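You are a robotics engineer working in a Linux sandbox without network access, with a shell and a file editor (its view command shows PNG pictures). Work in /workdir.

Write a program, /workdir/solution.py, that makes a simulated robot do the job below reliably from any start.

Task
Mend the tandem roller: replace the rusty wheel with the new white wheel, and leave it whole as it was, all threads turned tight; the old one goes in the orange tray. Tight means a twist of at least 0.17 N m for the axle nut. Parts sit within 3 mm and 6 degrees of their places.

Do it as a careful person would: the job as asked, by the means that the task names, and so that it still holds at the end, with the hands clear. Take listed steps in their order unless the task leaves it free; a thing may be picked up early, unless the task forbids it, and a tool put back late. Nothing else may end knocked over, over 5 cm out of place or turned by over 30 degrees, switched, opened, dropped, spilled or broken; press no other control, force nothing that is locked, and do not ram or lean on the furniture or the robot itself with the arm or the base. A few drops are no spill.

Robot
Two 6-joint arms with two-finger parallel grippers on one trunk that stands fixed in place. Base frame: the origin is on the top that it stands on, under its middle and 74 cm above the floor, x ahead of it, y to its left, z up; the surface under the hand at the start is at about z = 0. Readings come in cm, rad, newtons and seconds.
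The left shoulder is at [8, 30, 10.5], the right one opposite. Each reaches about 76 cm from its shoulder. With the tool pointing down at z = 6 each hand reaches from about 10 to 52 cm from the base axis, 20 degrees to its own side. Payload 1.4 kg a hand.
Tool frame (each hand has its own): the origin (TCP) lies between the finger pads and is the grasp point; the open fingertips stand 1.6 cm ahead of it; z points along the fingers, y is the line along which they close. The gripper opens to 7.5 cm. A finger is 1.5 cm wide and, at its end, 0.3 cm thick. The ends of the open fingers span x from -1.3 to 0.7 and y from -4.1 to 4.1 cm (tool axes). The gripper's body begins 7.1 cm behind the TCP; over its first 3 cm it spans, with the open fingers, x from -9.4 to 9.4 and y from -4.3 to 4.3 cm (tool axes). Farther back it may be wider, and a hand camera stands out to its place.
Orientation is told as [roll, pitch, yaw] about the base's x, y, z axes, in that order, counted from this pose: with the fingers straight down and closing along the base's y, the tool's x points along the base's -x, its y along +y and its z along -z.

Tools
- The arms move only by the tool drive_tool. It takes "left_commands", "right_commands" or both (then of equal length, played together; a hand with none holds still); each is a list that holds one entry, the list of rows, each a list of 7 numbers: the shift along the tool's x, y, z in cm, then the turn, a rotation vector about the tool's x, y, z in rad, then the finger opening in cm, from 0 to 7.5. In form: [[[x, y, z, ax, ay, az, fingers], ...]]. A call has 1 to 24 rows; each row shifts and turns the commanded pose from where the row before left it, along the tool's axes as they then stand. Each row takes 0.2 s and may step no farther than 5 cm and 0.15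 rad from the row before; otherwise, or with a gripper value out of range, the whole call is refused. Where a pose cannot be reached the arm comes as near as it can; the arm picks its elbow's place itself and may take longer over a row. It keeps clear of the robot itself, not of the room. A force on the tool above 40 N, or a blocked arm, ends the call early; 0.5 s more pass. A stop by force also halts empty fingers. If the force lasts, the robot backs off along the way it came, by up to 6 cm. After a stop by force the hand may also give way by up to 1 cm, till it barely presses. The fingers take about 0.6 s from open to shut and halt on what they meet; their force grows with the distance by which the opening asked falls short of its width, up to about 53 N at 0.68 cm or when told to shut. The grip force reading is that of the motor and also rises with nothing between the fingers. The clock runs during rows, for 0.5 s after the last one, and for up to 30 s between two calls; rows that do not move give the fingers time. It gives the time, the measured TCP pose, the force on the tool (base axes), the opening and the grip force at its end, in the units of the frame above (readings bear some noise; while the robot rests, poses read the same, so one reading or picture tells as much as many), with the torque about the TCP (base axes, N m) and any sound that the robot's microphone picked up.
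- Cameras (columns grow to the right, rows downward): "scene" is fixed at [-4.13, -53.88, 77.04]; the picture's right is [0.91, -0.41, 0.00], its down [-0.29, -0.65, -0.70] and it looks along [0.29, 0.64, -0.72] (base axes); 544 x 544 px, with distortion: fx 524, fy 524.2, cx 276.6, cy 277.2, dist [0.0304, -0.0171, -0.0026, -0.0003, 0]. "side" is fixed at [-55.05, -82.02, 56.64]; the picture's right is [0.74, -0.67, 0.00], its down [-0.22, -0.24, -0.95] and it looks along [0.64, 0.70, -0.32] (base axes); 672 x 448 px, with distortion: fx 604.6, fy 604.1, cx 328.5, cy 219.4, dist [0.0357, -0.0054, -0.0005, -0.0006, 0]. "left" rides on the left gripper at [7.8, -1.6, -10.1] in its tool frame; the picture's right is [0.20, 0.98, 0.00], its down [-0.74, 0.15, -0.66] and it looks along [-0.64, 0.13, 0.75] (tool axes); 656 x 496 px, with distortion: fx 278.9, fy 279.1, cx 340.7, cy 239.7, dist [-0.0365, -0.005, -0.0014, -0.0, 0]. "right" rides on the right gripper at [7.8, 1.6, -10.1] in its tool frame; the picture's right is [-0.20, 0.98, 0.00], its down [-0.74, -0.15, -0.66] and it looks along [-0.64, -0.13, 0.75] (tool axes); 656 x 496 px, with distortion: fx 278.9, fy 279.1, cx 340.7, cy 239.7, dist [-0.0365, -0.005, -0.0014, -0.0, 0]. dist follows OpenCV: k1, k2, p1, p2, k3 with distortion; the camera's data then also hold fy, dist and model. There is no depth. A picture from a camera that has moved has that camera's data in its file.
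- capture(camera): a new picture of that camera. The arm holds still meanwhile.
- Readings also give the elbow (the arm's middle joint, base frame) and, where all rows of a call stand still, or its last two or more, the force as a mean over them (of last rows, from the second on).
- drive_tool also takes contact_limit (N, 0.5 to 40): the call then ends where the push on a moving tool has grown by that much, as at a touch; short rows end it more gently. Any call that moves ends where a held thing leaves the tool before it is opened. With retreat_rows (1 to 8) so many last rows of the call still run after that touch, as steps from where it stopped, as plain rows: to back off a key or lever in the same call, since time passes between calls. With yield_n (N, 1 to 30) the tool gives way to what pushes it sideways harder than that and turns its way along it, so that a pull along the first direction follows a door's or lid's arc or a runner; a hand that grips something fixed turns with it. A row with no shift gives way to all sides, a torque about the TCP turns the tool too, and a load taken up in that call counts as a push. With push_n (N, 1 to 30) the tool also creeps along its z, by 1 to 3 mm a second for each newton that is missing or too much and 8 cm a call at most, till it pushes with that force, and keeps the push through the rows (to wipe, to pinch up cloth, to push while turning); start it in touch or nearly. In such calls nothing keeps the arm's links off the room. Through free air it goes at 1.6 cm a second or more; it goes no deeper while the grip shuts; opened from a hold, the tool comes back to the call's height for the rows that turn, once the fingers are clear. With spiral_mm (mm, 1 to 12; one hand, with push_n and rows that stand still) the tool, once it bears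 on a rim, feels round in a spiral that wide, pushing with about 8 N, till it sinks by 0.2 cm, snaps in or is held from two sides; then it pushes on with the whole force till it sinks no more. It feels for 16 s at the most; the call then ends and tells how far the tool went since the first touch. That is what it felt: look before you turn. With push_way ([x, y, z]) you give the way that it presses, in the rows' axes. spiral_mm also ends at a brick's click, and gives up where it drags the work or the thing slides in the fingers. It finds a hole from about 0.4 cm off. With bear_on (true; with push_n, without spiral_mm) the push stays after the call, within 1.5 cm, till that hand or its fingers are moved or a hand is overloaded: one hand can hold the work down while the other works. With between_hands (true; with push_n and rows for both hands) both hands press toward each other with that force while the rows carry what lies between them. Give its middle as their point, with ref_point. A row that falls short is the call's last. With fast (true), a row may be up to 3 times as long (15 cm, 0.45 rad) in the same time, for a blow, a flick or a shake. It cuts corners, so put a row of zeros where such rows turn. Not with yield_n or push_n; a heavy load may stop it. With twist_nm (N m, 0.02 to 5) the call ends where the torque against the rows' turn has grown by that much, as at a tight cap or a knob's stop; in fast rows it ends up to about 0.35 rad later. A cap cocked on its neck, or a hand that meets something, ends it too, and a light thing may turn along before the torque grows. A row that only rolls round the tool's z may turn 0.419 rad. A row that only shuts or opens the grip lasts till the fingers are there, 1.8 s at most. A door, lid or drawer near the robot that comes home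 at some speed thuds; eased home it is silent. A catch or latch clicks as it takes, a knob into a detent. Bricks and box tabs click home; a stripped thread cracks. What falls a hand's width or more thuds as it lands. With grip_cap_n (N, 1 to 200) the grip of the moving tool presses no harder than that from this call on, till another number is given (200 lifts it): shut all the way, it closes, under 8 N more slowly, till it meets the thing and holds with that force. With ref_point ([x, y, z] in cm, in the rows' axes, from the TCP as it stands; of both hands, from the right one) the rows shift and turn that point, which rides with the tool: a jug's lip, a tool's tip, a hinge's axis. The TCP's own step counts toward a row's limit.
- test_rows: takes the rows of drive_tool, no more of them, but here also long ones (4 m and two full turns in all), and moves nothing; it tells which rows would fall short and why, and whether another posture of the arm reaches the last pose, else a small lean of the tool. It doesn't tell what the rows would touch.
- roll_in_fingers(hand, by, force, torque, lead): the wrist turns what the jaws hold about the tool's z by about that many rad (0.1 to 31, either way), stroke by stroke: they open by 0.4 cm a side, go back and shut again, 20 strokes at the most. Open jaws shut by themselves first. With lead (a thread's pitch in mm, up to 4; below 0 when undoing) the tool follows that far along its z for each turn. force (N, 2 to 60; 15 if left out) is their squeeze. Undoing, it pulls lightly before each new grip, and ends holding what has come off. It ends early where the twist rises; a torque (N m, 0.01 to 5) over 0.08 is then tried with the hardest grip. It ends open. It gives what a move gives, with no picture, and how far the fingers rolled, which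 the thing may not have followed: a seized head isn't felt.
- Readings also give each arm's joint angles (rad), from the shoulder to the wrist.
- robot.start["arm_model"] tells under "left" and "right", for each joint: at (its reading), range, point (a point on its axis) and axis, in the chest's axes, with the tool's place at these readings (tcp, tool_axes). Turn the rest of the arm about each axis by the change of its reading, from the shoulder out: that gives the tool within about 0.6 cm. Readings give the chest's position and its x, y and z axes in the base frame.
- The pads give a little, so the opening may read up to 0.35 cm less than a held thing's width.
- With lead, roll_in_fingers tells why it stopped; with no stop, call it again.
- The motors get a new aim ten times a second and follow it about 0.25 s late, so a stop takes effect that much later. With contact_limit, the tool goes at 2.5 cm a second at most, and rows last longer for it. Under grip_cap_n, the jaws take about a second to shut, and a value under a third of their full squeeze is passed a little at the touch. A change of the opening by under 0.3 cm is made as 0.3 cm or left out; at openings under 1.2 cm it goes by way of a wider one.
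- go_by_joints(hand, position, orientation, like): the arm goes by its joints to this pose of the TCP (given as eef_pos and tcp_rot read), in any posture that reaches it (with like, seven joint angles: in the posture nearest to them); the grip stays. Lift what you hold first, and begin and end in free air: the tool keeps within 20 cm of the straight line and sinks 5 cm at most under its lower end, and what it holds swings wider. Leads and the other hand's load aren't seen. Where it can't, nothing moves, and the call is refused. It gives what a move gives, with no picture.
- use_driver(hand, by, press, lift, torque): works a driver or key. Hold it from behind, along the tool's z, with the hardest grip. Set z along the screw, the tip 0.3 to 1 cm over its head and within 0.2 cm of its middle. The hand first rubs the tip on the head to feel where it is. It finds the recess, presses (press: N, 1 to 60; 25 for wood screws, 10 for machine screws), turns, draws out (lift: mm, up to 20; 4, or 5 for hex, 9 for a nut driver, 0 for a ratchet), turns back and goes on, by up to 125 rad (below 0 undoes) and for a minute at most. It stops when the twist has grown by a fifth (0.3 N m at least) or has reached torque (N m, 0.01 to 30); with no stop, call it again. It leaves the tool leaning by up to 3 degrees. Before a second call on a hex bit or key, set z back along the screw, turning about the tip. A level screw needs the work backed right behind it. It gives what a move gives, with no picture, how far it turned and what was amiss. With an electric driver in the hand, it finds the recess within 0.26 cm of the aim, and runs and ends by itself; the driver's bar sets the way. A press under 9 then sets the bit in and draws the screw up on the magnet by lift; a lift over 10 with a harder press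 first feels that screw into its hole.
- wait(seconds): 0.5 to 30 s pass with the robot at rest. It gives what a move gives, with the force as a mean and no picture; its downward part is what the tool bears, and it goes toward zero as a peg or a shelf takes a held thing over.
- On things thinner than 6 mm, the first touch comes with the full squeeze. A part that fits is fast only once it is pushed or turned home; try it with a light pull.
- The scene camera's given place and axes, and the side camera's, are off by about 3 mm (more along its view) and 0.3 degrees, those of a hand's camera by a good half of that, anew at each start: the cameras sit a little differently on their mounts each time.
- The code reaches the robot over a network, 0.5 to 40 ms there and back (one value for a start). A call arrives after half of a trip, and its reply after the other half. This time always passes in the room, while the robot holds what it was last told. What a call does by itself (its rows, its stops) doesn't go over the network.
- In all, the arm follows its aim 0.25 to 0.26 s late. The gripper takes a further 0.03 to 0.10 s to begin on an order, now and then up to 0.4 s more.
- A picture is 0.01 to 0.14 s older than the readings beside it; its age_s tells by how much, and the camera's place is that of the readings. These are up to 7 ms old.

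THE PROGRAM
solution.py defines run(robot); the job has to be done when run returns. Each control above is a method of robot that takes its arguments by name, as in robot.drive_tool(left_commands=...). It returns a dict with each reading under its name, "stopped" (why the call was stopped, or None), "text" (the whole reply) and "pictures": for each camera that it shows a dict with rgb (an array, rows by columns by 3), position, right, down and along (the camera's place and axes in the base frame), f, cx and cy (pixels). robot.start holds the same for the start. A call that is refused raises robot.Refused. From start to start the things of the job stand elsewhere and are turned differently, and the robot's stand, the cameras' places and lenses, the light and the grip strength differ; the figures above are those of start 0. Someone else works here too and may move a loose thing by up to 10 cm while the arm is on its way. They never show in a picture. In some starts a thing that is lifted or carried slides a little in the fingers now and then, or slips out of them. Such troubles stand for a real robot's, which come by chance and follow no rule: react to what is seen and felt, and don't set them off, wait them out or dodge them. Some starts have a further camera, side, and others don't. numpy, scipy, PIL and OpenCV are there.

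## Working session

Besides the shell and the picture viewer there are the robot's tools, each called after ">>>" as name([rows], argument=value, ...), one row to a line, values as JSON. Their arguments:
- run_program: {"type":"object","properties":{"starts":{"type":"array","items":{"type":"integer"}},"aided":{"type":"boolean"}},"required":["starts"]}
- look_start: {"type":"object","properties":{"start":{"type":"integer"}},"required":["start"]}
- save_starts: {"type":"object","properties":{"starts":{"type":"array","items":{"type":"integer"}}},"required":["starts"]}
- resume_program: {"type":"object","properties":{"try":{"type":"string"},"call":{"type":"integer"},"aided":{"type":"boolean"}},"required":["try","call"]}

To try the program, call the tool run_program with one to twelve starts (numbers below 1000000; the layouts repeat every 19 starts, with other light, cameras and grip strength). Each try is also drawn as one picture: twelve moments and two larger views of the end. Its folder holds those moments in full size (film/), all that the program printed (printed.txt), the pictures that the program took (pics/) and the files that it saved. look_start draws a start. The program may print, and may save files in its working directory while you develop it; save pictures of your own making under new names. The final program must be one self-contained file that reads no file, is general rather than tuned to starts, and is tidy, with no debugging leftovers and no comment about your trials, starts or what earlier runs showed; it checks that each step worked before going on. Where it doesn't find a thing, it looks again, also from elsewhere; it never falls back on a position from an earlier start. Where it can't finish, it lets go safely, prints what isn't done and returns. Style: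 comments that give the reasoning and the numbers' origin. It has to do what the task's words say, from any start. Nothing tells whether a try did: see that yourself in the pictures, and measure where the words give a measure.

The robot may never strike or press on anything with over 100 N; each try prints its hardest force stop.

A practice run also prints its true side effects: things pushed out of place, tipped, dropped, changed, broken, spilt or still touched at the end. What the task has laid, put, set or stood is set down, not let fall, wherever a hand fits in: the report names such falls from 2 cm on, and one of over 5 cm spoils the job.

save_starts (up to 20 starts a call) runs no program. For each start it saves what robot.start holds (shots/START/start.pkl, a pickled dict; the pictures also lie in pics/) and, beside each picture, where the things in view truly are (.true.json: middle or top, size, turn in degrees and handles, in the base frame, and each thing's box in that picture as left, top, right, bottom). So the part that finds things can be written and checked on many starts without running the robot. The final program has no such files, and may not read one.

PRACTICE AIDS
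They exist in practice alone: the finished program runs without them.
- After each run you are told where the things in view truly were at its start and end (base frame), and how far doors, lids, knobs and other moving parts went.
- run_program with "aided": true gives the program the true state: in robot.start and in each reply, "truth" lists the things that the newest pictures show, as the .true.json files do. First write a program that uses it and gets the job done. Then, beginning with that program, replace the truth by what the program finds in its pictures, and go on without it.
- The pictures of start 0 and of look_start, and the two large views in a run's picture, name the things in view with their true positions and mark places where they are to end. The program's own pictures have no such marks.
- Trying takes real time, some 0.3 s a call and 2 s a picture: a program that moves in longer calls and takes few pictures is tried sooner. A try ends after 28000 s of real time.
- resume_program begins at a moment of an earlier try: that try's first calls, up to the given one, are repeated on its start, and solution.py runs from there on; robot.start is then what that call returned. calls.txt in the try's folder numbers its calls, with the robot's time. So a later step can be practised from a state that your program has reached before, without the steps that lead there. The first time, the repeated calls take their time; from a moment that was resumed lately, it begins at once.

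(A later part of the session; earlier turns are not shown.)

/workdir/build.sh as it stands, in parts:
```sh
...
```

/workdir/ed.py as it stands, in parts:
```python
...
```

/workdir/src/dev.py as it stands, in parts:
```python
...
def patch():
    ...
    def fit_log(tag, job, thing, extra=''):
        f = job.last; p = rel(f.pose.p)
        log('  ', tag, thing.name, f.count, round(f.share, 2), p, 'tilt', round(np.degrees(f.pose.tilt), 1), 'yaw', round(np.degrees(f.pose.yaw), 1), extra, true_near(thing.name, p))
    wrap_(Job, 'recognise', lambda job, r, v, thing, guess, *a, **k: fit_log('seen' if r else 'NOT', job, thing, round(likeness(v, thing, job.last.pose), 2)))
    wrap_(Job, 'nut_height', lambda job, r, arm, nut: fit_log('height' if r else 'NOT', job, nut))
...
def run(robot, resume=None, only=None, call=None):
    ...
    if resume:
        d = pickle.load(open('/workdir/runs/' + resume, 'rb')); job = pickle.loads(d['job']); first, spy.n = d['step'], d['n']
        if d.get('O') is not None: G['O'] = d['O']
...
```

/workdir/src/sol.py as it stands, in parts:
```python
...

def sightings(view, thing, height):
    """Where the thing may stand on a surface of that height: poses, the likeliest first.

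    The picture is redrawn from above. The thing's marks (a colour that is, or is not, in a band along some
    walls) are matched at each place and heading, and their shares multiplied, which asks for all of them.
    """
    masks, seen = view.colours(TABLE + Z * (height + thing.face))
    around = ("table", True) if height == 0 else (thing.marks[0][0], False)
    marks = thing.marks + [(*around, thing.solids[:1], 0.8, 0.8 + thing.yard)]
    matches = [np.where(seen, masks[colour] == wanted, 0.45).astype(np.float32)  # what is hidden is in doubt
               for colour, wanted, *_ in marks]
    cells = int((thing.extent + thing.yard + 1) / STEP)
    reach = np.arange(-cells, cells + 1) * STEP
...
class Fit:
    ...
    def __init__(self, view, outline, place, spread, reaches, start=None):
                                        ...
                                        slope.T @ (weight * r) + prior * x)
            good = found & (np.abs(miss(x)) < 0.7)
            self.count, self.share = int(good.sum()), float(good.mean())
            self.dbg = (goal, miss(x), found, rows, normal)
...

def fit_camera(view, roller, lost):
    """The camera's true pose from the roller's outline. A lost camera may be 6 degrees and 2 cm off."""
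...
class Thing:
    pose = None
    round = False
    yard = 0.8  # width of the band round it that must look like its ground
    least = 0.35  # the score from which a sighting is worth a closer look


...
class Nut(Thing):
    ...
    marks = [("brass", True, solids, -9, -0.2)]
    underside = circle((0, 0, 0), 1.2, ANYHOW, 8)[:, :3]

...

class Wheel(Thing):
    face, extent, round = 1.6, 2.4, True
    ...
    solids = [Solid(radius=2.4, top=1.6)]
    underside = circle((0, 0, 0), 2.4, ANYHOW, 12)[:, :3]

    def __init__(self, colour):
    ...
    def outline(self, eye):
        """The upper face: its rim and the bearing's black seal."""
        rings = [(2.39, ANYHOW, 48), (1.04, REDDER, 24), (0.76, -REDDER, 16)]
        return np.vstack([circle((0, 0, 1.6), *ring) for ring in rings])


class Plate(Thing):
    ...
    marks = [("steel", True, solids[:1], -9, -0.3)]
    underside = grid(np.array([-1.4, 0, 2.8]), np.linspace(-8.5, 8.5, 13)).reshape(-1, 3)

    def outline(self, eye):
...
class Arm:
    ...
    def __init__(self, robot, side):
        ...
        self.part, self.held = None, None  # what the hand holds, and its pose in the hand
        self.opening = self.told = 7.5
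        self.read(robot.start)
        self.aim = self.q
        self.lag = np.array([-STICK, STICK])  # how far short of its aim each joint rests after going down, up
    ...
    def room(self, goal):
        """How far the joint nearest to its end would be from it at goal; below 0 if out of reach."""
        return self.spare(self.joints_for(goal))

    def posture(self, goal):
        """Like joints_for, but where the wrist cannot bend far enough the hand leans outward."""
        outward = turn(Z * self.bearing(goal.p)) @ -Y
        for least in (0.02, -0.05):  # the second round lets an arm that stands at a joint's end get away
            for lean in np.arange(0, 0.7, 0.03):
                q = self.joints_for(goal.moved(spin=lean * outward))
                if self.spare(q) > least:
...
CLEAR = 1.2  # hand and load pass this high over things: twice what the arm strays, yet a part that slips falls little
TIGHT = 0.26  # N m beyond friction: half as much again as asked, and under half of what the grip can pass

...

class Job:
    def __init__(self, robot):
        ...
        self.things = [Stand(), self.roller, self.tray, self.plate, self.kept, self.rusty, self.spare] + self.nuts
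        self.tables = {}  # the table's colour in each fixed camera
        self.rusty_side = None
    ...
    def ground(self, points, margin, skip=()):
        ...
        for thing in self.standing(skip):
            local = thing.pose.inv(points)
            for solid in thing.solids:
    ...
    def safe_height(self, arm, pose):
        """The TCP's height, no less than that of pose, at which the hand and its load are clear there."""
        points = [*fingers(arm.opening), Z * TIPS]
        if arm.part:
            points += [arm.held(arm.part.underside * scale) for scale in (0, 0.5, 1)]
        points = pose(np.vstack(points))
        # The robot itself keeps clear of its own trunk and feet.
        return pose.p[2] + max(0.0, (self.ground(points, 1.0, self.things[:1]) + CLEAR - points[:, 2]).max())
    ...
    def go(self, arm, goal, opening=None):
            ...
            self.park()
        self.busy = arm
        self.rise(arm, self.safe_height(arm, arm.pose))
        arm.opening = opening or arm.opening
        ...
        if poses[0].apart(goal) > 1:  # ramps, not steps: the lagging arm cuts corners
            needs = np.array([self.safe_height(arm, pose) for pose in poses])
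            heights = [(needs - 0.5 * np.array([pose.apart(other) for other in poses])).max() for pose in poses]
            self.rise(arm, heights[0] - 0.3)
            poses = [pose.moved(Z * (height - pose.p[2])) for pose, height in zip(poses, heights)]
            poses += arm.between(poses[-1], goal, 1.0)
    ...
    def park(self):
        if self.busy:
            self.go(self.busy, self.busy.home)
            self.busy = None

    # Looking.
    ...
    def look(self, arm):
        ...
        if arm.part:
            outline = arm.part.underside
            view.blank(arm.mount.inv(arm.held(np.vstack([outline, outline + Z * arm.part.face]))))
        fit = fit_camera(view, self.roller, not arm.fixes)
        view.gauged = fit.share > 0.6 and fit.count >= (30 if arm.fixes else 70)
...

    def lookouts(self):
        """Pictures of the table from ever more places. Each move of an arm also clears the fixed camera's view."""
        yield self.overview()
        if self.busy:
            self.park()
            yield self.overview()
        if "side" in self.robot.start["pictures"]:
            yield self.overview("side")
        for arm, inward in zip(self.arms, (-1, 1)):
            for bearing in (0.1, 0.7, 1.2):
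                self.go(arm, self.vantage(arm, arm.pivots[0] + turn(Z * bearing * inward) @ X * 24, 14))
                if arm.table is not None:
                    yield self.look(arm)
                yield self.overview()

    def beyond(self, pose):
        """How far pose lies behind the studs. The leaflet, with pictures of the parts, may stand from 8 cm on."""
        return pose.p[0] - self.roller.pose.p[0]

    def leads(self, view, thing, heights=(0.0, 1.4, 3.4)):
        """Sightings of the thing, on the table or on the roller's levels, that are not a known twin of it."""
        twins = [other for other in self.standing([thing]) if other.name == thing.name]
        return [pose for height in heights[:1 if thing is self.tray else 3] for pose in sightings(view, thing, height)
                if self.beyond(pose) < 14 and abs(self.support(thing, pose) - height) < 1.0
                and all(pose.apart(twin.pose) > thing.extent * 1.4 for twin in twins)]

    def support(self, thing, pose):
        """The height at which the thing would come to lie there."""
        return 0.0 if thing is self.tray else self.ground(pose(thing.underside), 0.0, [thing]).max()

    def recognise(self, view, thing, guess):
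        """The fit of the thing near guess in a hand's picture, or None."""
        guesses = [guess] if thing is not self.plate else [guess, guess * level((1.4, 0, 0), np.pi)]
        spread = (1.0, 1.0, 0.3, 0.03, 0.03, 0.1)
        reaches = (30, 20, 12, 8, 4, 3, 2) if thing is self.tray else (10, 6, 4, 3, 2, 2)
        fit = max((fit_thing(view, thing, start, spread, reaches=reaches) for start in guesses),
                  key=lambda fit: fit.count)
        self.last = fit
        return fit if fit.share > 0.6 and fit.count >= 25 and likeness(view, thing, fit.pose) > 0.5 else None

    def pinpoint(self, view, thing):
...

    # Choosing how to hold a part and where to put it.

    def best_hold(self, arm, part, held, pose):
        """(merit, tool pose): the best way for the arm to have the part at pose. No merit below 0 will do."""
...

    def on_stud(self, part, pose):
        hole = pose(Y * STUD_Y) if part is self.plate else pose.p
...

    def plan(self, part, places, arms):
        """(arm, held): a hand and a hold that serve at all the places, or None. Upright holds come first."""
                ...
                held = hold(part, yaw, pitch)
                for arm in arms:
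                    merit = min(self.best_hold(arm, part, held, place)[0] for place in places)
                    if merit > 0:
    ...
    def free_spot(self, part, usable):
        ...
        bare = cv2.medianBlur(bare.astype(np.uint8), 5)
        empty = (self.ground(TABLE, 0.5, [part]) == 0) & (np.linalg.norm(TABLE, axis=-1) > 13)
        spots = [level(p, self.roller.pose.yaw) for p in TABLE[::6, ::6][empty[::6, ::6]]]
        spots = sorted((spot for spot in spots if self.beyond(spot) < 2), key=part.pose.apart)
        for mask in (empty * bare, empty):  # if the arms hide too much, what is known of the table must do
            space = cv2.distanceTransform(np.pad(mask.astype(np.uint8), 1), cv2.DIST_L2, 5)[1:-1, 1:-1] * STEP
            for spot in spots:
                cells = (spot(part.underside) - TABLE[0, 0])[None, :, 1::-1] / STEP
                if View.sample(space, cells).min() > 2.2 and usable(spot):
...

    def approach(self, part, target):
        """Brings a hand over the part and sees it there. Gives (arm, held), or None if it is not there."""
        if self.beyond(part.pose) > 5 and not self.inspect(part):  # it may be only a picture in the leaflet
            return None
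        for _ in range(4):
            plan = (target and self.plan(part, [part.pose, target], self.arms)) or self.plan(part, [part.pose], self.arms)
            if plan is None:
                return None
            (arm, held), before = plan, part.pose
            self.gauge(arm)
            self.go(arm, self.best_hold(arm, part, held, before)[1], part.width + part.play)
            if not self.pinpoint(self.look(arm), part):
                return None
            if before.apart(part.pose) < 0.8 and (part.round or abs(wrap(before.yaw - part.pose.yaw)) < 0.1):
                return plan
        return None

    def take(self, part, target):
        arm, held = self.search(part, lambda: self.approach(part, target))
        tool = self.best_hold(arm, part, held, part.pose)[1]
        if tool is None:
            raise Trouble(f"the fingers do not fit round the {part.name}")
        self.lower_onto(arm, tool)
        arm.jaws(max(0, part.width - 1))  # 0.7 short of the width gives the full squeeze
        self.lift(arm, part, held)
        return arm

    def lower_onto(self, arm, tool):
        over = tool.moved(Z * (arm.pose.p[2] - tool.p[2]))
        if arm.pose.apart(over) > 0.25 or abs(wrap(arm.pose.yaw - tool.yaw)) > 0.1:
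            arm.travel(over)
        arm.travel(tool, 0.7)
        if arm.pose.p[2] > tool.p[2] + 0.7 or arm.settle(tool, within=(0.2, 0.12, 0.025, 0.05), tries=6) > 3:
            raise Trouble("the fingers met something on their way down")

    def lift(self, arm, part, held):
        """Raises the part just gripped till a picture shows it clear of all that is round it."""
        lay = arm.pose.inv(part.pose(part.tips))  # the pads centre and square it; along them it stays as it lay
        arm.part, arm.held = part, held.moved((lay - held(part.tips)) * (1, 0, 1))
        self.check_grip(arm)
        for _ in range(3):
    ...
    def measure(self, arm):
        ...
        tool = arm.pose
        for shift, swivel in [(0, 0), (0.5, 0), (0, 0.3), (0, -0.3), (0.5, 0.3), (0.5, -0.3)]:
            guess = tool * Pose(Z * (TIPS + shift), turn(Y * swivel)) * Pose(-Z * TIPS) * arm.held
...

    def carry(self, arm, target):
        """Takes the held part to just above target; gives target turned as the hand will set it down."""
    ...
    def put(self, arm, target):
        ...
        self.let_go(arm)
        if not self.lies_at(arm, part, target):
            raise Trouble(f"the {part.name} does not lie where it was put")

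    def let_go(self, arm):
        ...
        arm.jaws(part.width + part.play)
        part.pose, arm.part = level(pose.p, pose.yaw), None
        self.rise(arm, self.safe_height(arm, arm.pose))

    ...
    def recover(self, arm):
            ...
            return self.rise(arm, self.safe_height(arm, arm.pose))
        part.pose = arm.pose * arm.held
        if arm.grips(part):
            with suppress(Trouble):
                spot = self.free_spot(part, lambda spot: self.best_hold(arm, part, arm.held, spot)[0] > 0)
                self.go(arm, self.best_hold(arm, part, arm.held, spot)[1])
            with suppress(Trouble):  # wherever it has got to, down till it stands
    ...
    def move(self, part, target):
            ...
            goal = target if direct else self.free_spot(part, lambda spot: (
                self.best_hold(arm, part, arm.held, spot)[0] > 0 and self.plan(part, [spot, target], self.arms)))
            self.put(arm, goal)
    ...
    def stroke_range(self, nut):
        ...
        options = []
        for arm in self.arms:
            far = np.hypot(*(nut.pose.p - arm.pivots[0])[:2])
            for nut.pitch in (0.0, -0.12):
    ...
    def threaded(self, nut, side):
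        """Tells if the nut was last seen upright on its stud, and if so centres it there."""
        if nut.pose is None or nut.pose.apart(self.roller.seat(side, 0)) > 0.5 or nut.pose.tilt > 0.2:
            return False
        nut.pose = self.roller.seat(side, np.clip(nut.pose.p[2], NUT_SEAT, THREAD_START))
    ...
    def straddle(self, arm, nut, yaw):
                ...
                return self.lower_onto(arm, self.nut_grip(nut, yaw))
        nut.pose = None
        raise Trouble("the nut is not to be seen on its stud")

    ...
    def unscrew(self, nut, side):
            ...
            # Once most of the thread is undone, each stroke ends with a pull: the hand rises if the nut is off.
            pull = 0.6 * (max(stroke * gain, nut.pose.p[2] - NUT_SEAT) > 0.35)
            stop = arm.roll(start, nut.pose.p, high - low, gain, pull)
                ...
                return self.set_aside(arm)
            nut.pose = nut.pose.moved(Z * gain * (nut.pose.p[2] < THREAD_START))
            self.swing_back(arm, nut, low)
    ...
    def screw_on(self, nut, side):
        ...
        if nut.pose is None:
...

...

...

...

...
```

```bash
cd /workdir && cat > tmp/e6.py <<'EOF'
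import sys; sys.path.insert(0,'/workdir')
from ed import *
# vision
rep(2,"""            good = found & (np.abs(miss(x)) < 0.7)
""","""            # The outlines are true to about 0.05 cm, which counts in close pictures.
            good = found & (np.abs(miss(x)) < max(0.7, 0.055 * view.f[0] / np.linalg.norm(place(x).p)))
""")
rep(2,'''def sightings(view, thing, height):
    """Where the thing may stand on a surface of that height: poses, the likeliest first.

    The picture is redrawn from above. The thing's marks (a colour that is, or is not, in a band along some
    walls) are matched at each place and heading, and their shares multiplied, which asks for all of them.
    """''','''def sightings(view, thing, height):
    """Where the thing may stand on a surface of that height: poses, the likeliest first.

    The picture is redrawn from above. The thing's marks (a colour that is, or is not, in a band along some
    walls) are matched at each place and heading, and their shares multiplied, which asks for all of them.
    A thing that has been lost may lie anyhow, so then a patch of its colour will do.
    """''')
rep(2,'''    around = ("table", True) if height == 0 else (thing.marks[0][0], False)
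    marks = thing.marks + [(*around, thing.solids[:1], 0.8, 0.8 + thing.yard)]
    matches = [np.where(seen, masks[colour] == wanted, 0.45).astype(np.float32)  # what is hidden is in doubt
               for colour, wanted, *_ in marks]
''','''    around = ("table", True) if height == 0 and not thing.lost else (thing.marks[0][0], False)
    marks = thing.marks[:1 if thing.lost else None] + [(*around, thing.solids[:1], 0.8, 0.8 + thing.yard)]
    matches = [np.where(seen, masks[colour] == wanted, 0.45).astype(np.float32)  # what is hidden is in doubt
               for colour, wanted, *_ in marks]
''')
rep(2,"def fit_camera(view, roller, lost):",'''def tumbles(view, thing, guess):
    """Poses in which the thing, leaning, on edge or on its head, would cover the pixels that it does at guess."""
    middle = guess(thing.middle)
    sight = (view.pose.p - middle) / (view.pose.p - middle)[2]
    return [Pose(middle + sight * rise, turn(turn(Z * heading) @ X * tilt) @ guess.R) * Pose(-thing.middle)
            for tilt, rise in thing.tumbles for heading in np.arange(8 if tilt < 3 else 1) * np.pi / 4]


def fit_camera(view, roller, lost):''')
# things
rep(3,"""    pose = None
    round = False
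""","""    pose = None
    lost = False  # it has fallen or gone, so pose is only a guess
    tumbles = []  # (tilt, rise of its middle): the ways in which it may lie after a fall
    round = False
""")
between(3,"    underside = circle((0, 0, 0), 1.2","class Wheel(",'''    middle, tumbles = Z * 0.85, [(0.45, 0.2), (np.pi / 2, 0.35), (np.pi, -0.4)]
    hull = np.vstack([circle((0, 0, z), radius, ANYHOW, 12)[:, :3] for z, radius in ((0, 0.7), (0.39, 1.2), (1.3, 1.2))])

    def outline(self, eye):
        """The knurl, midway between its crests and roots, stands on a narrow collar 0.4 cm high."""
        near, far, end = (1.3, 0.39, 1.3) if eye[2] > 0.85 else (0.39, 1.3, 0.0)
        rim = circle((0, 0, far), 1.165, GREYER, 40)
        rim[~facing(rim, eye), 2] = near
        return np.vstack([rim, circle((0, 0, end), 0.325, ANYHOW, 16)])


''')
rep(3,"""    underside = circle((0, 0, 0), 2.4, ANYHOW, 12)[:, :3]
""","""    middle, tumbles = Z * 0.8, [(0.3, 0.6), (0.7, 1.2), (np.pi / 2, 1.6)]
    hull = np.vstack([circle((0, 0, z), radius, ANYHOW, 16)[:, :3] for z, radius in ((0, 1.2), (0, 2.4), (1.6, 2.4))])
""")
rep(3,'''        """The upper face: its rim and the bearing's black seal."""
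        rings = [(2.39, ANYHOW, 48), (1.04, REDDER, 24), (0.76, -REDDER, 16)]
        return np.vstack([circle((0, 0, 1.6), *ring) for ring in rings])
''','''        """The face toward the eye, with its rim and the bearing's black seal; from the side, the other rim too."""
        near = 1.6 * (eye[2] > 0.8)
        rings = [(2.39, ANYHOW, 48), (1.04, REDDER, 24), (0.76, -REDDER, 16)]
        other = circle((0, 0, 1.6 - near), *rings[0])
        other = other[facing(other, eye) & (abs(unit(eye)[2]) < 0.5)]
        return np.vstack([circle((0, 0, near), *ring) for ring in rings] + [other])
''')
rep(3,"""    underside = grid(np.array([-1.4, 0, 2.8]), np.linspace(-8.5, 8.5, 13)).reshape(-1, 3)
""","""    middle, tumbles = X * 0.7, [(0.15, 0.5), (0.4, 0.8)]
    hull = grid(np.linspace(-1.4, 2.8, 4), np.linspace(-8.5, 8.5, 13)).reshape(-1, 3)
""")
# arm
rep(4,'''        """How far the joint nearest to its end would be from it at goal; below 0 if out of reach."""
        return self.spare(self.joints_for(goal))
''','''        """How far the joint nearest to its end would be from it at goal; below 0 if out of reach.

        The hand, 19 cm long, must also keep off its own arm's foot, the trunk and the other arm; there 30 cm
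        count as one rad.
        """
        across = -goal.p[1] * np.sign(self.pivots[0][1])
        gaps = np.hypot(*(goal.p - self.pivots[0])[:2]) - 14, np.hypot(*goal.p[:2]) - 10, goal.p[0] - 5, 15 - across
        return min(self.spare(self.joints_for(goal)), min(gaps) / 30)
''')
rep(4,"""        self.opening = self.told = 7.5
""","""        self.opening = self.told = 7.5
        self.goal, self.mishaps = None, []  # where it was last sent, and the like for moves that ended badly
""")
# job
rep(5,"local = thing.pose.inv(points)","local = level(thing.pose.p, thing.pose.yaw).inv(points)")
rep(5,"""        points = [*fingers(arm.opening), Z * TIPS]
        if arm.part:
            points += [arm.held(arm.part.underside * scale) for scale in (0, 0.5, 1)]
        points = pose(np.vstack(points))
""","""        points = pose(np.vstack([*fingers(arm.opening), Z * TIPS, BODY, arm.held(arm.part.hull) if arm.part else BODY]))
""")
rep(5,"""        self.busy = arm
        self.rise(""","""        self.busy, arm.goal = arm, goal
        self.rise(""")
rep(5,"""            needs = np.array([self.safe_height(arm, pose) for pose in poses])
""","""            needs = np.array([self.safe_height(arm, pose) for pose in poses])
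            if arm.part is None and poses[0].apart(goal) > 4:  # over the tray's rim, in case it has been moved
                needs = np.maximum(needs, 3 + CLEAR + TIPS)
""")
rep(5,"""            outline = arm.part.underside
            view.blank(arm.mount.inv(arm.held(np.vstack([outline, outline + Z * arm.part.face]))))
""","""            view.blank(arm.mount.inv(arm.held(arm.part.hull)))
""")
between(5,"    def lookouts(self","    # Choosing how to hold",'''    def lookouts(self):
        """Pictures of the table from ever more places. An arm that swings outward clears the fixed camera's view."""
        yield self.overview()
        if self.busy:
            self.park()
            yield self.overview()
        if "side" in self.robot.start["pictures"]:
            yield self.overview("side")
        camera = self.robot.start["pictures"]["scene"]["position"]
        for arm in sorted(self.arms, key=lambda arm: np.linalg.norm(arm.pivots[0] - camera)):
            for inward in (-0.6, 0.3, 0.8, 1.3):
                ahead = turn(-Z * inward * np.sign(arm.pivots[0][1])) @ X * 24
                self.go(arm, self.vantage(arm, arm.pivots[0] + ahead, 14), 7.5)
                if arm.table is not None and inward > 0:
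                    yield self.look(arm)
                yield self.overview()

    def beyond(self, pose):
        """How far pose lies behind the studs. The leaflet, with pictures of the parts, may stand from 8 cm on."""
        return pose.p[0] - self.roller.pose.p[0]

    def leads(self, view, thing, heights=(0.0, 1.4, 3.4)):
        """Sightings of the thing, on the table or on the roller's levels, that are not a known twin of it.

        Another job's parts lie on a board past the tray, from 35 cm beside the roller on.
        """
        twins = [other for other in self.standing([thing]) if other.name == thing.name]
        leads = []
        for height in heights[:1 if thing is self.tray else 3]:
            for pose in sightings(view, thing, height):
                under = np.zeros(1) if thing is self.tray else self.ground(pose(thing.hull), 0.0, [thing])
                lowest = under.min() if thing.lost else under.max()  # a fallen thing may lean on something
                if (lowest - 1 < height < under.max() + 1 and self.beyond(pose) < 14
                        and abs(pose.p[1] - self.roller.pose.p[1]) < 35 and self.ground(pose.p, 1.0) < 5
                        and all(pose.apart(twin.pose) > thing.extent * 1.4 for twin in twins)):
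                    leads.append(pose)
        return leads

    def clearance(self, part, pose):
        """How far the part at pose is above what would bear it."""
        points = pose(part.hull)
        return (points[:, 2] - self.ground(points, 0.0, [part])).min()

    def recognise(self, view, thing, guesses, tilt=0.03):
        """The best fit of the thing near one of the guesses in a hand's picture, or None."""
        reaches = (30, 20, 12, 8, 4, 3, 2) if thing is self.tray else (10, 6, 4, 3, 2, 2)
        fits = [fit_thing(view, thing, guess, (1.0, 1.0, 0.3 + tilt, tilt, tilt, 0.1), reaches=reaches) for guess in guesses]
        self.last = max(fits, key=lambda fit: fit.share * (fit.count >= 25), default=None)
        fits = [fit for fit in fits if fit.share > 0.6 and fit.count >= 25 and likeness(view, thing, fit.pose) > 0.4]
        return max(fits, key=lambda fit: fit.share, default=None)

    def pinpoint(self, view, thing):
        """Updates the thing's pose from a hand's picture, also if it has moved or fallen over. Tells if it is there."""
        best = self.recognise(view, thing, [thing.pose])
        if best is None or best.share < 0.85 or thing.lost:
            guesses = [thing.pose] + sorted(self.leads(view, thing), key=thing.pose.apart)[:4]
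            if thing is self.plate:  # from afar it looks the same turned round
                guesses += [guess * level((1.4, 0, 0), np.pi) for guess in guesses]
            best = self.recognise(view, thing, guesses)
            if best is None or best.share < (0.9 if thing.lost else 0.75):
                poses = [pose for guess in guesses if guess.tilt < 0.1 for pose in tumbles(view, thing, guess)]
                fallen = self.recognise(view, thing, poses, 0.25)
                if fallen and fallen.share > max(0.7, best.share + 0.08 if best else 0):
                    best = fallen
        if best is None:
            return False
        pose = best.pose
        if pose.R[2, 2] < 0 and isinstance(thing, Wheel):  # both its faces are alike
            pose = pose * Pose(2 * thing.middle, turn(X * np.pi))
        thing.pose, thing.lost = level(pose.p, pose.yaw), False
        if pose.R[2, 2] < np.cos(0.1):  # its size tells its distance poorly, but it must rest on something
            sight = (view.pose.p - pose.p) / (view.pose.p - pose.p)[2]
            thing.pose = pose.moved(-sight * np.clip(self.clearance(thing, pose), -0.5, 0.5))
        return True

    def inspect(self, thing):
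        """Pinpoints the thing from a distance, at need from a second side; the hand stays short of the leaflet."""
        arm = min(self.arms, key=lambda arm: np.linalg.norm(arm.pivots[0] - thing.pose.p) - 3 * (arm is self.busy))
        self.gauge(arm)
        for twist in (0.0, 0.6)[:1 + thing.lost]:
            self.go(arm, self.vantage(arm, thing.pose.p, 9, twist, max(3.0, self.beyond(thing.pose))), 7.5)
            if self.pinpoint(self.look(arm), thing):
                return True
        return False

    def search(self, thing, confirm):
        """Tries where the thing was last seen, then each sighting in ever more pictures, till confirm holds."""
        found, last, tried = thing.pose is not None and confirm(), thing.pose, []
        for view in () if found else self.lookouts():
            for thing.lost in (False, True):
                leads = self.leads(view, thing)
                for lead in (sorted(leads, key=last.apart) if last else leads)[:3]:
                    if all(lead.apart(other) > 2.5 for other in tried):
                        thing.pose, thing.lost = lead, True
                        tried.append(lead)
                        found = confirm()
                        if found:
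                            return found
        if not found:
            thing.pose = None
            raise Trouble(f"the {thing.name} is not to be found")
        return found

''')
between(5,"    def best_hold(self","    def on_stud(",'''    def merit(self, arm, part, tool, lift=1.0):
        """How well the arm can have its open hand round the part at tool and that much higher; 0 or less if not."""
        twist = abs(wrap(tool.yaw - arm.bearing(tool.p)))
        if twist > 2.1:
            return -1.0
        points = tool(np.vstack([*fingers(part.width + part.play), BODY]))
        gaps = sum((self.ground(points, margin, [part]) < points[:, 2] + 0.25).all() for margin in (0.15, 0.5, 1.0))
        room = min(arm.room(tool), arm.room(tool.moved(Z * lift)), 0.2) - 0.04 if gaps else -1.0
        mishaps = sum(tool.apart(other) < 3 and abs(wrap(tool.yaw - other.yaw)) < 0.7 for other in arm.mishaps)
        # Fingers that do not close level would graze a leaning part on their way down.
        ease = 0.5 ** mishaps * (1 - abs(tool.R[2, 1])) ** 2
        return (room + 0.05 * gaps - 0.02 * twist) * ease if room > 0 else room

    def best_hold(self, arm, part, held, pose):
        """(merit, tool pose): the best way for the arm to have the part at pose."""
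        # The part must go straight up and down past a stud or the tray's rim.
        lift = STUD_TOP + 1.0 - pose.p[2] if self.on_stud(part, pose) or self.tray.holds(pose) else 1.0
        tools = [pose * level((0, 0, 0), spin) * held.inv for spin in (HEADINGS if part.round else [0])]
        return max(((self.merit(arm, part, tool, lift), tool) for tool in tools), key=lambda option: option[0])

''')
rep(5,"TIGHT = 0.26","HEADINGS = np.arange(24) * np.pi / 12\nLEAN = 0.65  # the most that the hand can pitch with its fingertips on the table: its body is then 1.2 cm above it\nTIGHT = 0.26")
rep(5,"""        empty = (self.ground(TABLE, 0.5, [part]) == 0) & (np.linalg.norm(TABLE, axis=-1) > 13)
        spots = [level(p, self.roller.pose.yaw) for p in TABLE[::6, ::6][empty[::6, ::6]]]
        spots = sorted((spot for spot in spots if self.beyond(spot) < 2), key=part.pose.apart)
""","""        empty = self.ground(TABLE, 0.5, [part]) == 0
        spots = [level(p, self.roller.pose.yaw) for p in TABLE[::6, ::6][empty[::6, ::6]]
                 if np.hypot(*p[:2]) > 14 and all(np.hypot(*(p - arm.pivots[0])[:2]) > 18 for arm in self.arms)]
        spots = sorted((spot for spot in spots if self.beyond(spot) < 2), key=part.pose.apart)
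""")
rep(5,"cells = (spot(part.underside) - TABLE[0, 0])","cells = (spot(part.hull) - TABLE[0, 0])")
between(5,"    def approach(self","    def lower_onto(",'''    def approach(self, part, target):
        """Brings a hand over the part and sees it there. Gives (arm, held), or None if it is not there."""
        if (part.lost or self.beyond(part.pose) > 5) and not self.inspect(part):  # it may be the leaflet's picture
            return None
        for _ in range(4):
            before = part.pose
            stance = before if upright(before) else level(before(part.middle))
            plan = (target and self.plan(part, [stance, target])) or self.plan(part, [stance])
            if plan is None:
                raise Trouble(f"no hand can take the {part.name} where it lies")
            arm, held = plan
            self.gauge(arm)
            self.go(arm, self.best_hold(arm, part, held, stance)[1], part.width + part.play)
            if not self.pinpoint(self.look(arm), part):
                arm.mishaps.append(arm.goal)
                return None
            same = part.round or abs(wrap(before.yaw - part.pose.yaw)) < 0.1
            if same and before.apart(part.pose) < 0.8 and upright(before) == upright(part.pose):
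                return plan
        return None

    def take(self, part, target):
        for _ in range(5):
            arm, held = self.search(part, lambda: self.approach(part, target))
            if upright(part.pose) or not part.round:
                merit, tool = self.best_hold(arm, part, held, part.pose)
                if merit <= 0:
                    raise Trouble(f"the fingers do not fit round the {part.name}")
                self.lower_onto(arm, tool)
                arm.jaws(max(0, part.width - 1))  # 0.7 short of the width gives the full squeeze
                self.lift(arm, part, held)
                return arm
            self.roll_over(part)
        raise Trouble(f"the {part.name} does not come upright")

    def roll_over(self, part):
        """Turns a round part that stands on edge or on its head toward upright.

        It is taken across its level diameter and set down with the hand pitched, past the angle from which it
        tips over by itself. From its head that takes a pitch each way, and gets it only as far as its edge.
        """
        middle, axis = part.pose(part.middle), part.pose.R[:, 2]
        tips = middle + Z * max(-0.4, self.ground(middle, 0.0, [part]) + 0.6 - middle[2])
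        ways = [(np.arctan2(axis[1], axis[0]) + half, 0) for half in (0, np.pi)]
        if axis[2] < -0.8:
            ways = [(yaw, pitch) for yaw in HEADINGS for pitch in (-LEAN, 0, LEAN)]
        options = [(arm, Pose(tips, pointing_down(*way)) * Pose(-TIPS * Z)) for arm in self.arms for way in ways]
        arm, tool = max(options, key=lambda option: self.merit(option[0], part, option[1]) * (0.1 + option[1].tilt))
        if self.merit(arm, part, tool) <= 0:
            raise Trouble(f"the fingers do not fit round the fallen {part.name}")
        self.gauge(arm)
        self.go(arm, tool, part.width + part.play)
        self.lower_onto(arm, tool)
        arm.jaws(part.width - 1)
        arm.part, arm.held = part, arm.pose.inv * part.pose
        self.check_grip(arm)
        pitch = max((-LEAN, LEAN), key=lambda pitch: (pointing_down(0, pitch) @ arm.held.R)[2, 2])

        def landing(spot):
            poses = [Pose(spot.p, pointing_down(yaw, pitch) @ arm.held.R) * Pose(-part.middle) for yaw in HEADINGS]
            tools = [pose.moved(-Z * pose(part.hull)[:, 2].min()) * arm.held.inv for pose in poses]
            return max(((self.merit(arm, part, tool, 3.0), tool) for tool in tools), key=lambda option: option[0])

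        tool = landing(self.free_spot(part, lambda spot: landing(spot)[0] > 0.2))[1]
        self.go(arm, tool)
        arm.travel(tool.moved(-0.1 * Z), 0.5, free=False)
        self.let_go(arm)
        part.lost = True

''')
rep(5,'''    def plan(self, part, places, arms):''','''    def plan(self, part, places):''')
rep(5,"""                for arm in arms:
                    merit = min""","""                for arm in self.arms:
                    merit = min""")
rep(5,"self.plan(part, [spot, target], self.arms)))","self.plan(part, [spot, target])))")
rep(5,"class Job:",'''def upright(pose):
    """Level, or leaning no more than the hand can follow."""
    return pose.R[2, 2] > np.cos(LEAN)


class Job:''')
between(5,"        for shift, swivel in [(0, 0)","    def carry(",'''        fits = []
        for shift, swivel in [(0, 0), (0.5, 0), (-0.4, 0), (0, 0.3), (0, -0.3), (0.5, 0.3), (0.5, -0.3)]:
            if not fits or fits[-1].share < 0.75:
                guess = tool * Pose(Z * (TIPS + shift), turn(Y * swivel)) * Pose(-Z * TIPS) * arm.held
                fits.append(fit_thing(view, part, guess, (0.3, 0.05, 0.3, 0.01, 0.1, 0.01), tool.R))
        fit = self.last = max(fits, key=lambda fit: fit.share)
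        if fit.share < 0.55:
            raise Trouble(f"the {part.name} does not sit in the fingers as it should")
        arm.held, part.pose = tool.inv * fit.pose, fit.pose

''')
rep(5,"""        part.pose, arm.part = level(pose.p, pose.yaw), None
""","""        part.pose, arm.part = level(pose(part.middle), pose.yaw) * Pose(-part.middle), None
""")
rep(5,"""                pose = arm.pose * arm.held
                arm.travel(arm.pose.moved(Z * (self.support(part, pose) - 0.2 - pose.p[2])), 0.5, free=False)
        self.let_go(arm)
        part.pose = level((*part.pose.p[:2], self.support(part, part.pose)), part.pose.yaw)
""","""                arm.travel(arm.pose.moved(-Z * (self.clearance(part, arm.pose * arm.held) + 0.2)), 0.5, free=False)
        self.let_go(arm)
        part.pose, part.lost = part.pose.moved(-Z * self.clearance(part, part.pose)), True
""")
rep(5,"""                if self.busy:
                    with suppress(Trouble):
                        self.recover""","""                if self.busy:
                    self.busy.mishaps.append(self.busy.goal)
                    with suppress(Trouble):
                        self.recover""")
between(5,"            pull = 0.6 * (max","            nut.pose = nut.pose.moved(Z * gain * (nut",'''            pull = 0.7 * (max(stroke * gain, nut.pose.p[2] - NUT_SEAT) > 0.35)
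            stop = arm.roll(start, nut.pose.p, high - low, gain, pull)
            if stop or not arm.grips(nut):
                nut.lost = True
                raise Trouble("the fingers slid off the nut")
            # The arm itself gives by up to 0.3 cm, but a free nut that is let go above the stud's tip topples.
            if pull and arm.pose.p[2] - start.p[2] > gain + 0.12:
                arm.travel(arm.pose.moved(Z * 0.8), free=False)
            risen = arm.pose.p[2] - start.p[2]
            if pull and risen > gain + 0.5:
                nut.pose = nut.pose.moved(Z * risen)
                self.lift(arm, nut, hold(nut, 0, nut.pitch))
                return self.set_aside(arm)
''')
rep(5,"""        if nut.pose is None or nut.pose.apart(self.roller.seat(side, 0)) > 0.5 or nut.pose.tilt > 0.2:
            return False""","""        if nut.pose is None or nut.lost or nut.pose.apart(self.roller.seat(side, 0)) > 0.5 or nut.pose.R[2, 2] < 0.98:
            return False""")
rep(5,"""        nut.pose = None
        raise Trouble("the nut is not to be seen on its stud")""","""        nut.lost = True
        raise Trouble("the nut is not to be seen on its stud")""")
rep(5,"""        if nut.pose is None:
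            self.search(nut, lambda: self.approach(nut, None))
        if not self.threaded""","""        if nut.pose is None or nut.lost:
            self.search(nut, lambda: self.approach(nut, None))
        if not self.threaded""")
rep(5,"""        if part.pose is None or part.pose.p[2] < 0.5:
            self.search(part, lambda: self.approach(part, None))
        if part.pose.p[2] > 0.5:""","""        if part.pose is None or part.lost or part.pose.p[2] < 0.5:
            self.search(part, lambda: self.approach(part, None))
        if part.pose.p[2] > 0.5 or part.pose.tilt > 0.1:""")
rep(5,"""        if not self.lies_at(arm, part, target):
            raise""","""        if not self.lies_at(arm, part, target):
            part.lost = True
            raise""")
between(5,"            fits = [fit_thing(view, self.roller, guess * flip","                self.last = max(fits",'''            guesses = [guess * Pose(shift) * flip for guess in sightings(view, self.roller, 0.0)[:3]
                       for shift in grid(*[np.array([-0.8, 0, 0.8])] * 2).reshape(-1, 3)
                       for flip in (Pose(), level((1.2, 0, 0), np.pi))]
            fits = [fit_thing(view, self.roller, guess, (1, 1, 0.001, 1e-4, 1e-4, 0.05), reaches=(5, 3, 2, 2))
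                    for guess in guesses]
            fits = [fit for fit in fits if fit.share > 0.85 and fit.count > 75]  # nearly half of its outline
            if fits:
                pose = max(fits, key=lambda fit: fit.count).pose
''')
rep(5,"    def clear_away(self, part):",'''    def find_the_rest(self):
        """Before anything comes apart, and so that the hands can keep clear of them."""
        for thing in (self.tray, self.spare):
            if thing.pose is None:
                self.search(thing, lambda: self.inspect(thing))

    def clear_away(self, part):''')
rep(5,'''                ("take the first nut off"''','''                ("find the tray and the new wheel", self.find_the_rest),
                ("take the first nut off"''')
between(5,"    def discard_rusty(self","    def fit_spare(",'''    def discard_rusty(self):
        if self.rusty.lost:
            self.search(self.rusty, lambda: self.inspect(self.rusty))
        self.search(self.tray, lambda: self.inspect(self.tray))
        if not self.tray.holds(self.rusty.pose) or self.rusty.pose.tilt > 0.1:
            self.move(self.rusty, self.tray.seat())

''')
rep('/workdir/src/dev.py',"lambda job, r, v, thing, guess, *a, **k: fit_log('seen' if r else 'NOT', job, thing, round(likeness(v, thing, job.last.pose), 2)))","lambda job, r, v, thing, guess, *a, **k: (r and setattr(job, 'last', r), job.last and fit_log(('seen' if r else 'NOT') + str(len(guess)), job, thing, round(likeness(v, thing, job.last.pose), 2))))")
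rep('/workdir/src/dev.py',"round(np.degrees(f.pose.tilt), 1), 'yaw', round(np.degrees(f.pose.yaw), 1), extra","round(np.degrees(np.arccos(f.pose.R[2, 2])), 1), 'yaw', round(np.degrees(f.pose.yaw), 1), extra")
EOF
python3 tmp/e6.py && sh build.sh "" && python3 -c "import sys; sys.path.insert(0,'src'); import sol"; grep -n "underside\|support" src/sol.py; cat tmp/det.py
```

```text
375:# All sizes are the parts' own, measured in close pictures. A thing's origin lies in its underside.
379:WHEEL_SEAT, PLATE_SEAT, NUT_SEAT = 1.6, 3.3, 3.6  # heights of the mounted parts' undersides
import sys,json,pickle,time; sys.path.insert(0,'/workdir/src')
from sol import *
np.set_printoptions(precision=2,suppress=True,linewidth=200)
class R:
    def __init__(s,st): s.start=st
    def capture(s,camera): return s.start
for s in range(19):
    st=pickle.load(open(f'shots/{s}/start.pkl','rb'))
    T=json.load(open(f'shots/{s}/pics/000_scene.true.json'))['things']
    w=np.array([t['centre'] for t in T if t['name']=='white wheel' and t['centre'][2]<1][0])
    o=np.array([t['centre'] for t in T if t['name']=='side plate'][0])-(0.7,0,4.1)
    j=Job(R(st)); t=time.time(); v=j.overview(); j.lookouts=lambda: [v]
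    try: j.find_roller()
    except Trouble: print(s,"not found"); continue
    def d(x,p): return None if x.pose is None else ((x.pose.p-p)[:2],round(float(getattr(x.pose,'score',0)),2))
    print(s,d(j.roller,o)[0],round(np.degrees(j.roller.pose.yaw),1),j.last.count,round(j.last.share,2),[round(float(p.score),2) for p in sightings(v,j.roller,0)],'tray',d(j.tray,o+(0,-23.5,0)),'wheel',d(j.spare,w),[round(float(p.score),2) for p in j.leads(v,j.spare)],round(time.time()-t,1))
    im=v.rgb[:,:,::-1].astype('uint8').copy(); im[v.free==0]=im[v.free==0]//2+np.array([100,0,0],'uint8'); globals().setdefault('ims',[]).append(cv2.resize(im,(360,360)))
sys.path.insert(0,'/workdir'); from mont import mont; mont(ims[:10],'tmp/m.png',5)
```

```bash
cd /workdir && cat > tmp/e7.py <<'EOF'
import sys; sys.path.insert(0,'/workdir')
from ed import *
rep(3,"    tumbles = []  # (tilt, rise of its middle): the ways in which it may lie after a fall\n","    middle, tumbles = np.zeros(3), []  # the ways in which it may lie after a fall: (tilt, rise of its middle)\n")
rep(5,"self.ground(pose.p, 1.0) < 5","self.ground(pose.p, 1.0, [thing]) < 8")
rep(5,"points[:, 2] + 0.25).all()","points[:, 2] + 0.15).all()")
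rep(5,"""        if "side" in self.robot.start["pictures"]:
""","""        if "side" in self.cameras:
""")
rep(5,"""        camera = self.robot.start["pictures"]["scene"]["position"]
        for arm in sorted(self.arms, key=lambda arm: np.linalg.norm(arm.pivots[0] - camera)):""","""        for arm in sorted(self.arms, key=lambda arm: np.linalg.norm(arm.pivots[0] - self.cameras["scene"])):""")
rep(5,"""        self.tables = {}""","""        self.cameras = {name: picture["position"] for name, picture in robot.start["pictures"].items()}
        self.tables = {}""")
EOF
python3 tmp/e7.py && sh build.sh "" && python3 tmp/det.py | cut -c1-170
cat > src/exp.py <<'EOF'
from sol import *
import dev
def flipped(part):
    part.pose = part.pose * Pose(part.middle, turn(Y * np.pi)) * Pose(-part.middle)
def tumble_nut(job):
    job.find_roller(); job.find_the_rest(); nut = job.nuts[1]
    job.persist(job.unscrew, nut, 1)
    dev.log('=== EXP on edge'); flipped(nut); job.roll_over(nut)
    job.search(nut, lambda: job.approach(nut, None))
    dev.log('=== EXP on head'); flipped(nut); job.roll_over(nut)
    dev.log('=== EXP recover'); job.persist(job.clear_away, nut); job.park()
def tumble_wheel(job):
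    job.find_roller(); job.find_the_rest(); w = job.spare
    job.search(w, lambda: job.approach(w, None))
    dev.log('=== EXP on edge'); flipped(w); job.roll_over(w)
    dev.log('=== EXP recover'); job.persist(job.clear_away, w)
    dev.log('=== EXP lean'); arm = job.take(w, None); job.carry(arm, job.roller.pose * Pose((-5.6, 3, 1.6))); job.let_go(arm); w.lost = True
    dev.log('=== EXP recover'); job.persist(job.clear_away, w); job.park()
def both(job):
    try: (tumble_nut if job.robot.start['left_eef_pos'][2] < 11.5 else tumble_wheel)(job)
    except Exception:
        import traceback; dev.log(traceback.format_exc())
EOF
python3 - <<'EOF'
import pickle
for s in range(19): print(s,pickle.load(open(f'/workdir/shots/{s}/start.pkl','rb'))['left_eef_pos'][2],end='; ')
EOF
```

```text
0 [-0.01 -0.24] 0.2 100 1.0 [0.29] tray (array([ 0.45, -0.75]), 0.46) wheel (array([-0.25, -0.45]), 0.92) [0.92, 0.43] 1.7
1 [-0.37  0.42] 0.0 204 0.98 [0.79, 0.16, 0.15] tray (array([-0.3,  0. ]), 0.99) wheel (array([-0.45,  0.45]), 0.56) [0.56, 0.37] 2.1
2 [0.24 0.58] -0.3 91 0.98 [0.2] tray (array([ 1.2 , -0.75]), 0.51) wheel (array([0.1, 0.3]), 0.78) [0.78, 0.45] 1.7
3 [-0.65  0.17] 0.1 105 0.98 [0.28, 0.17, 0.17, 0.15] tray (array([ 0.45, -0.75]), 0.75) wheel (array([-0.6 ,  0.25]), 0.79) [0.79] 2.1
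4 [ 0.27 -0.22] 0.2 183 0.97 [0.6] tray (array([0.2, 0.5]), 0.59) wheel (array([ 0.2 , -0.15]), 0.84) [0.84] 1.7
5 [0.4  0.72] -0.1 168 0.95 [0.48] tray (array([0.7, 0. ]), 0.91) wheel None [0.41, 0.39] 1.7
6 [-0.64 -0.55] -0.3 203 1.0 [0.67, 0.16] tray (array([-0.55, -1.  ]), 0.96) wheel (array([-0.6 , -0.55]), 0.58) [0.58] 2.0
7 [ 0.4  -0.44] -0.1 124 0.98 [0.33] tray (array([ 0.2 , -0.75]), 0.86) wheel (array([ 0.4, -0.3]), 0.83) [0.83] 1.8
8 [-0.17  1.03] 0.2 114 0.98 [0.3] tray (array([0.7, 0. ]), 0.5) wheel (array([-0.5,  0.9]), 0.8) [0.8, 0.49, 0.39] 1.7
9 [0.53 0.58] 0.1 193 0.98 [0.59, 0.16] tray (array([-0.05,  0.25]), 0.81) wheel None [] 2.0
10 [ 0.16 -0.06] -0.2 189 0.99 [0.64, 0.18] tray None wheel (array([ 0.25, -0.2 ]), 0.96) [0.96, 0.43, 0.36] 1.9
11 [ 0.16 -0.99] 0.1 118 1.0 [0.29] tray None wheel (array([ 0.25, -0.95]), 0.92) [0.92] 1.7
12 [-0.51  0.65] -0.0 80 1.0 [0.24, 0.16] tray (array([0.2, 0. ]), 0.88) wheel (array([-0.55,  0.6 ]), 0.86) [0.86] 2.0
13 [-0.24 -0.24] -0.1 203 1.0 [0.69, 0.15] tray (array([-2.3 , -1.25]), 0.48) wheel (array([-0.15, -0.5 ]), 0.96) [0.96, 0.45] 2.0
14 [-0.19 -0.3 ] 0.2 179 0.9 [0.65] tray (array([-0.8 ,  0.25]), 0.49) wheel (array([-0.25, -0.75]), 0.9) [0.9] 1.8
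15 not found
16 not found
17 [0.28 0.23] -0.0 163 0.87 [0.54, 0.19, 0.16, 0.16] tray (array([-0.05,  0.75]), 0.46) wheel (array([0. , 0.4]), 0.87) [0.87, 0.46] 2.1
18 [0.88 0.44] -0.2 188 0.96 [0.69, 0.16, 0.15] tray None wheel (array([0.85, 0.6 ]), 0.93) [0.93, 0.44] 2.1
0 11.39; 1 11.54; 2 13.13; 3 12.07; 4 10.9; 5 11.4; 6 12.66; 7 11.45; 8 11.47; 9 11.39; 10 11.43; 11 11.48; 12 12.91; 13 11.42; 14 12.1; 15 11.43; 16 11.91; 17 11.42; 18 11.59; 
```

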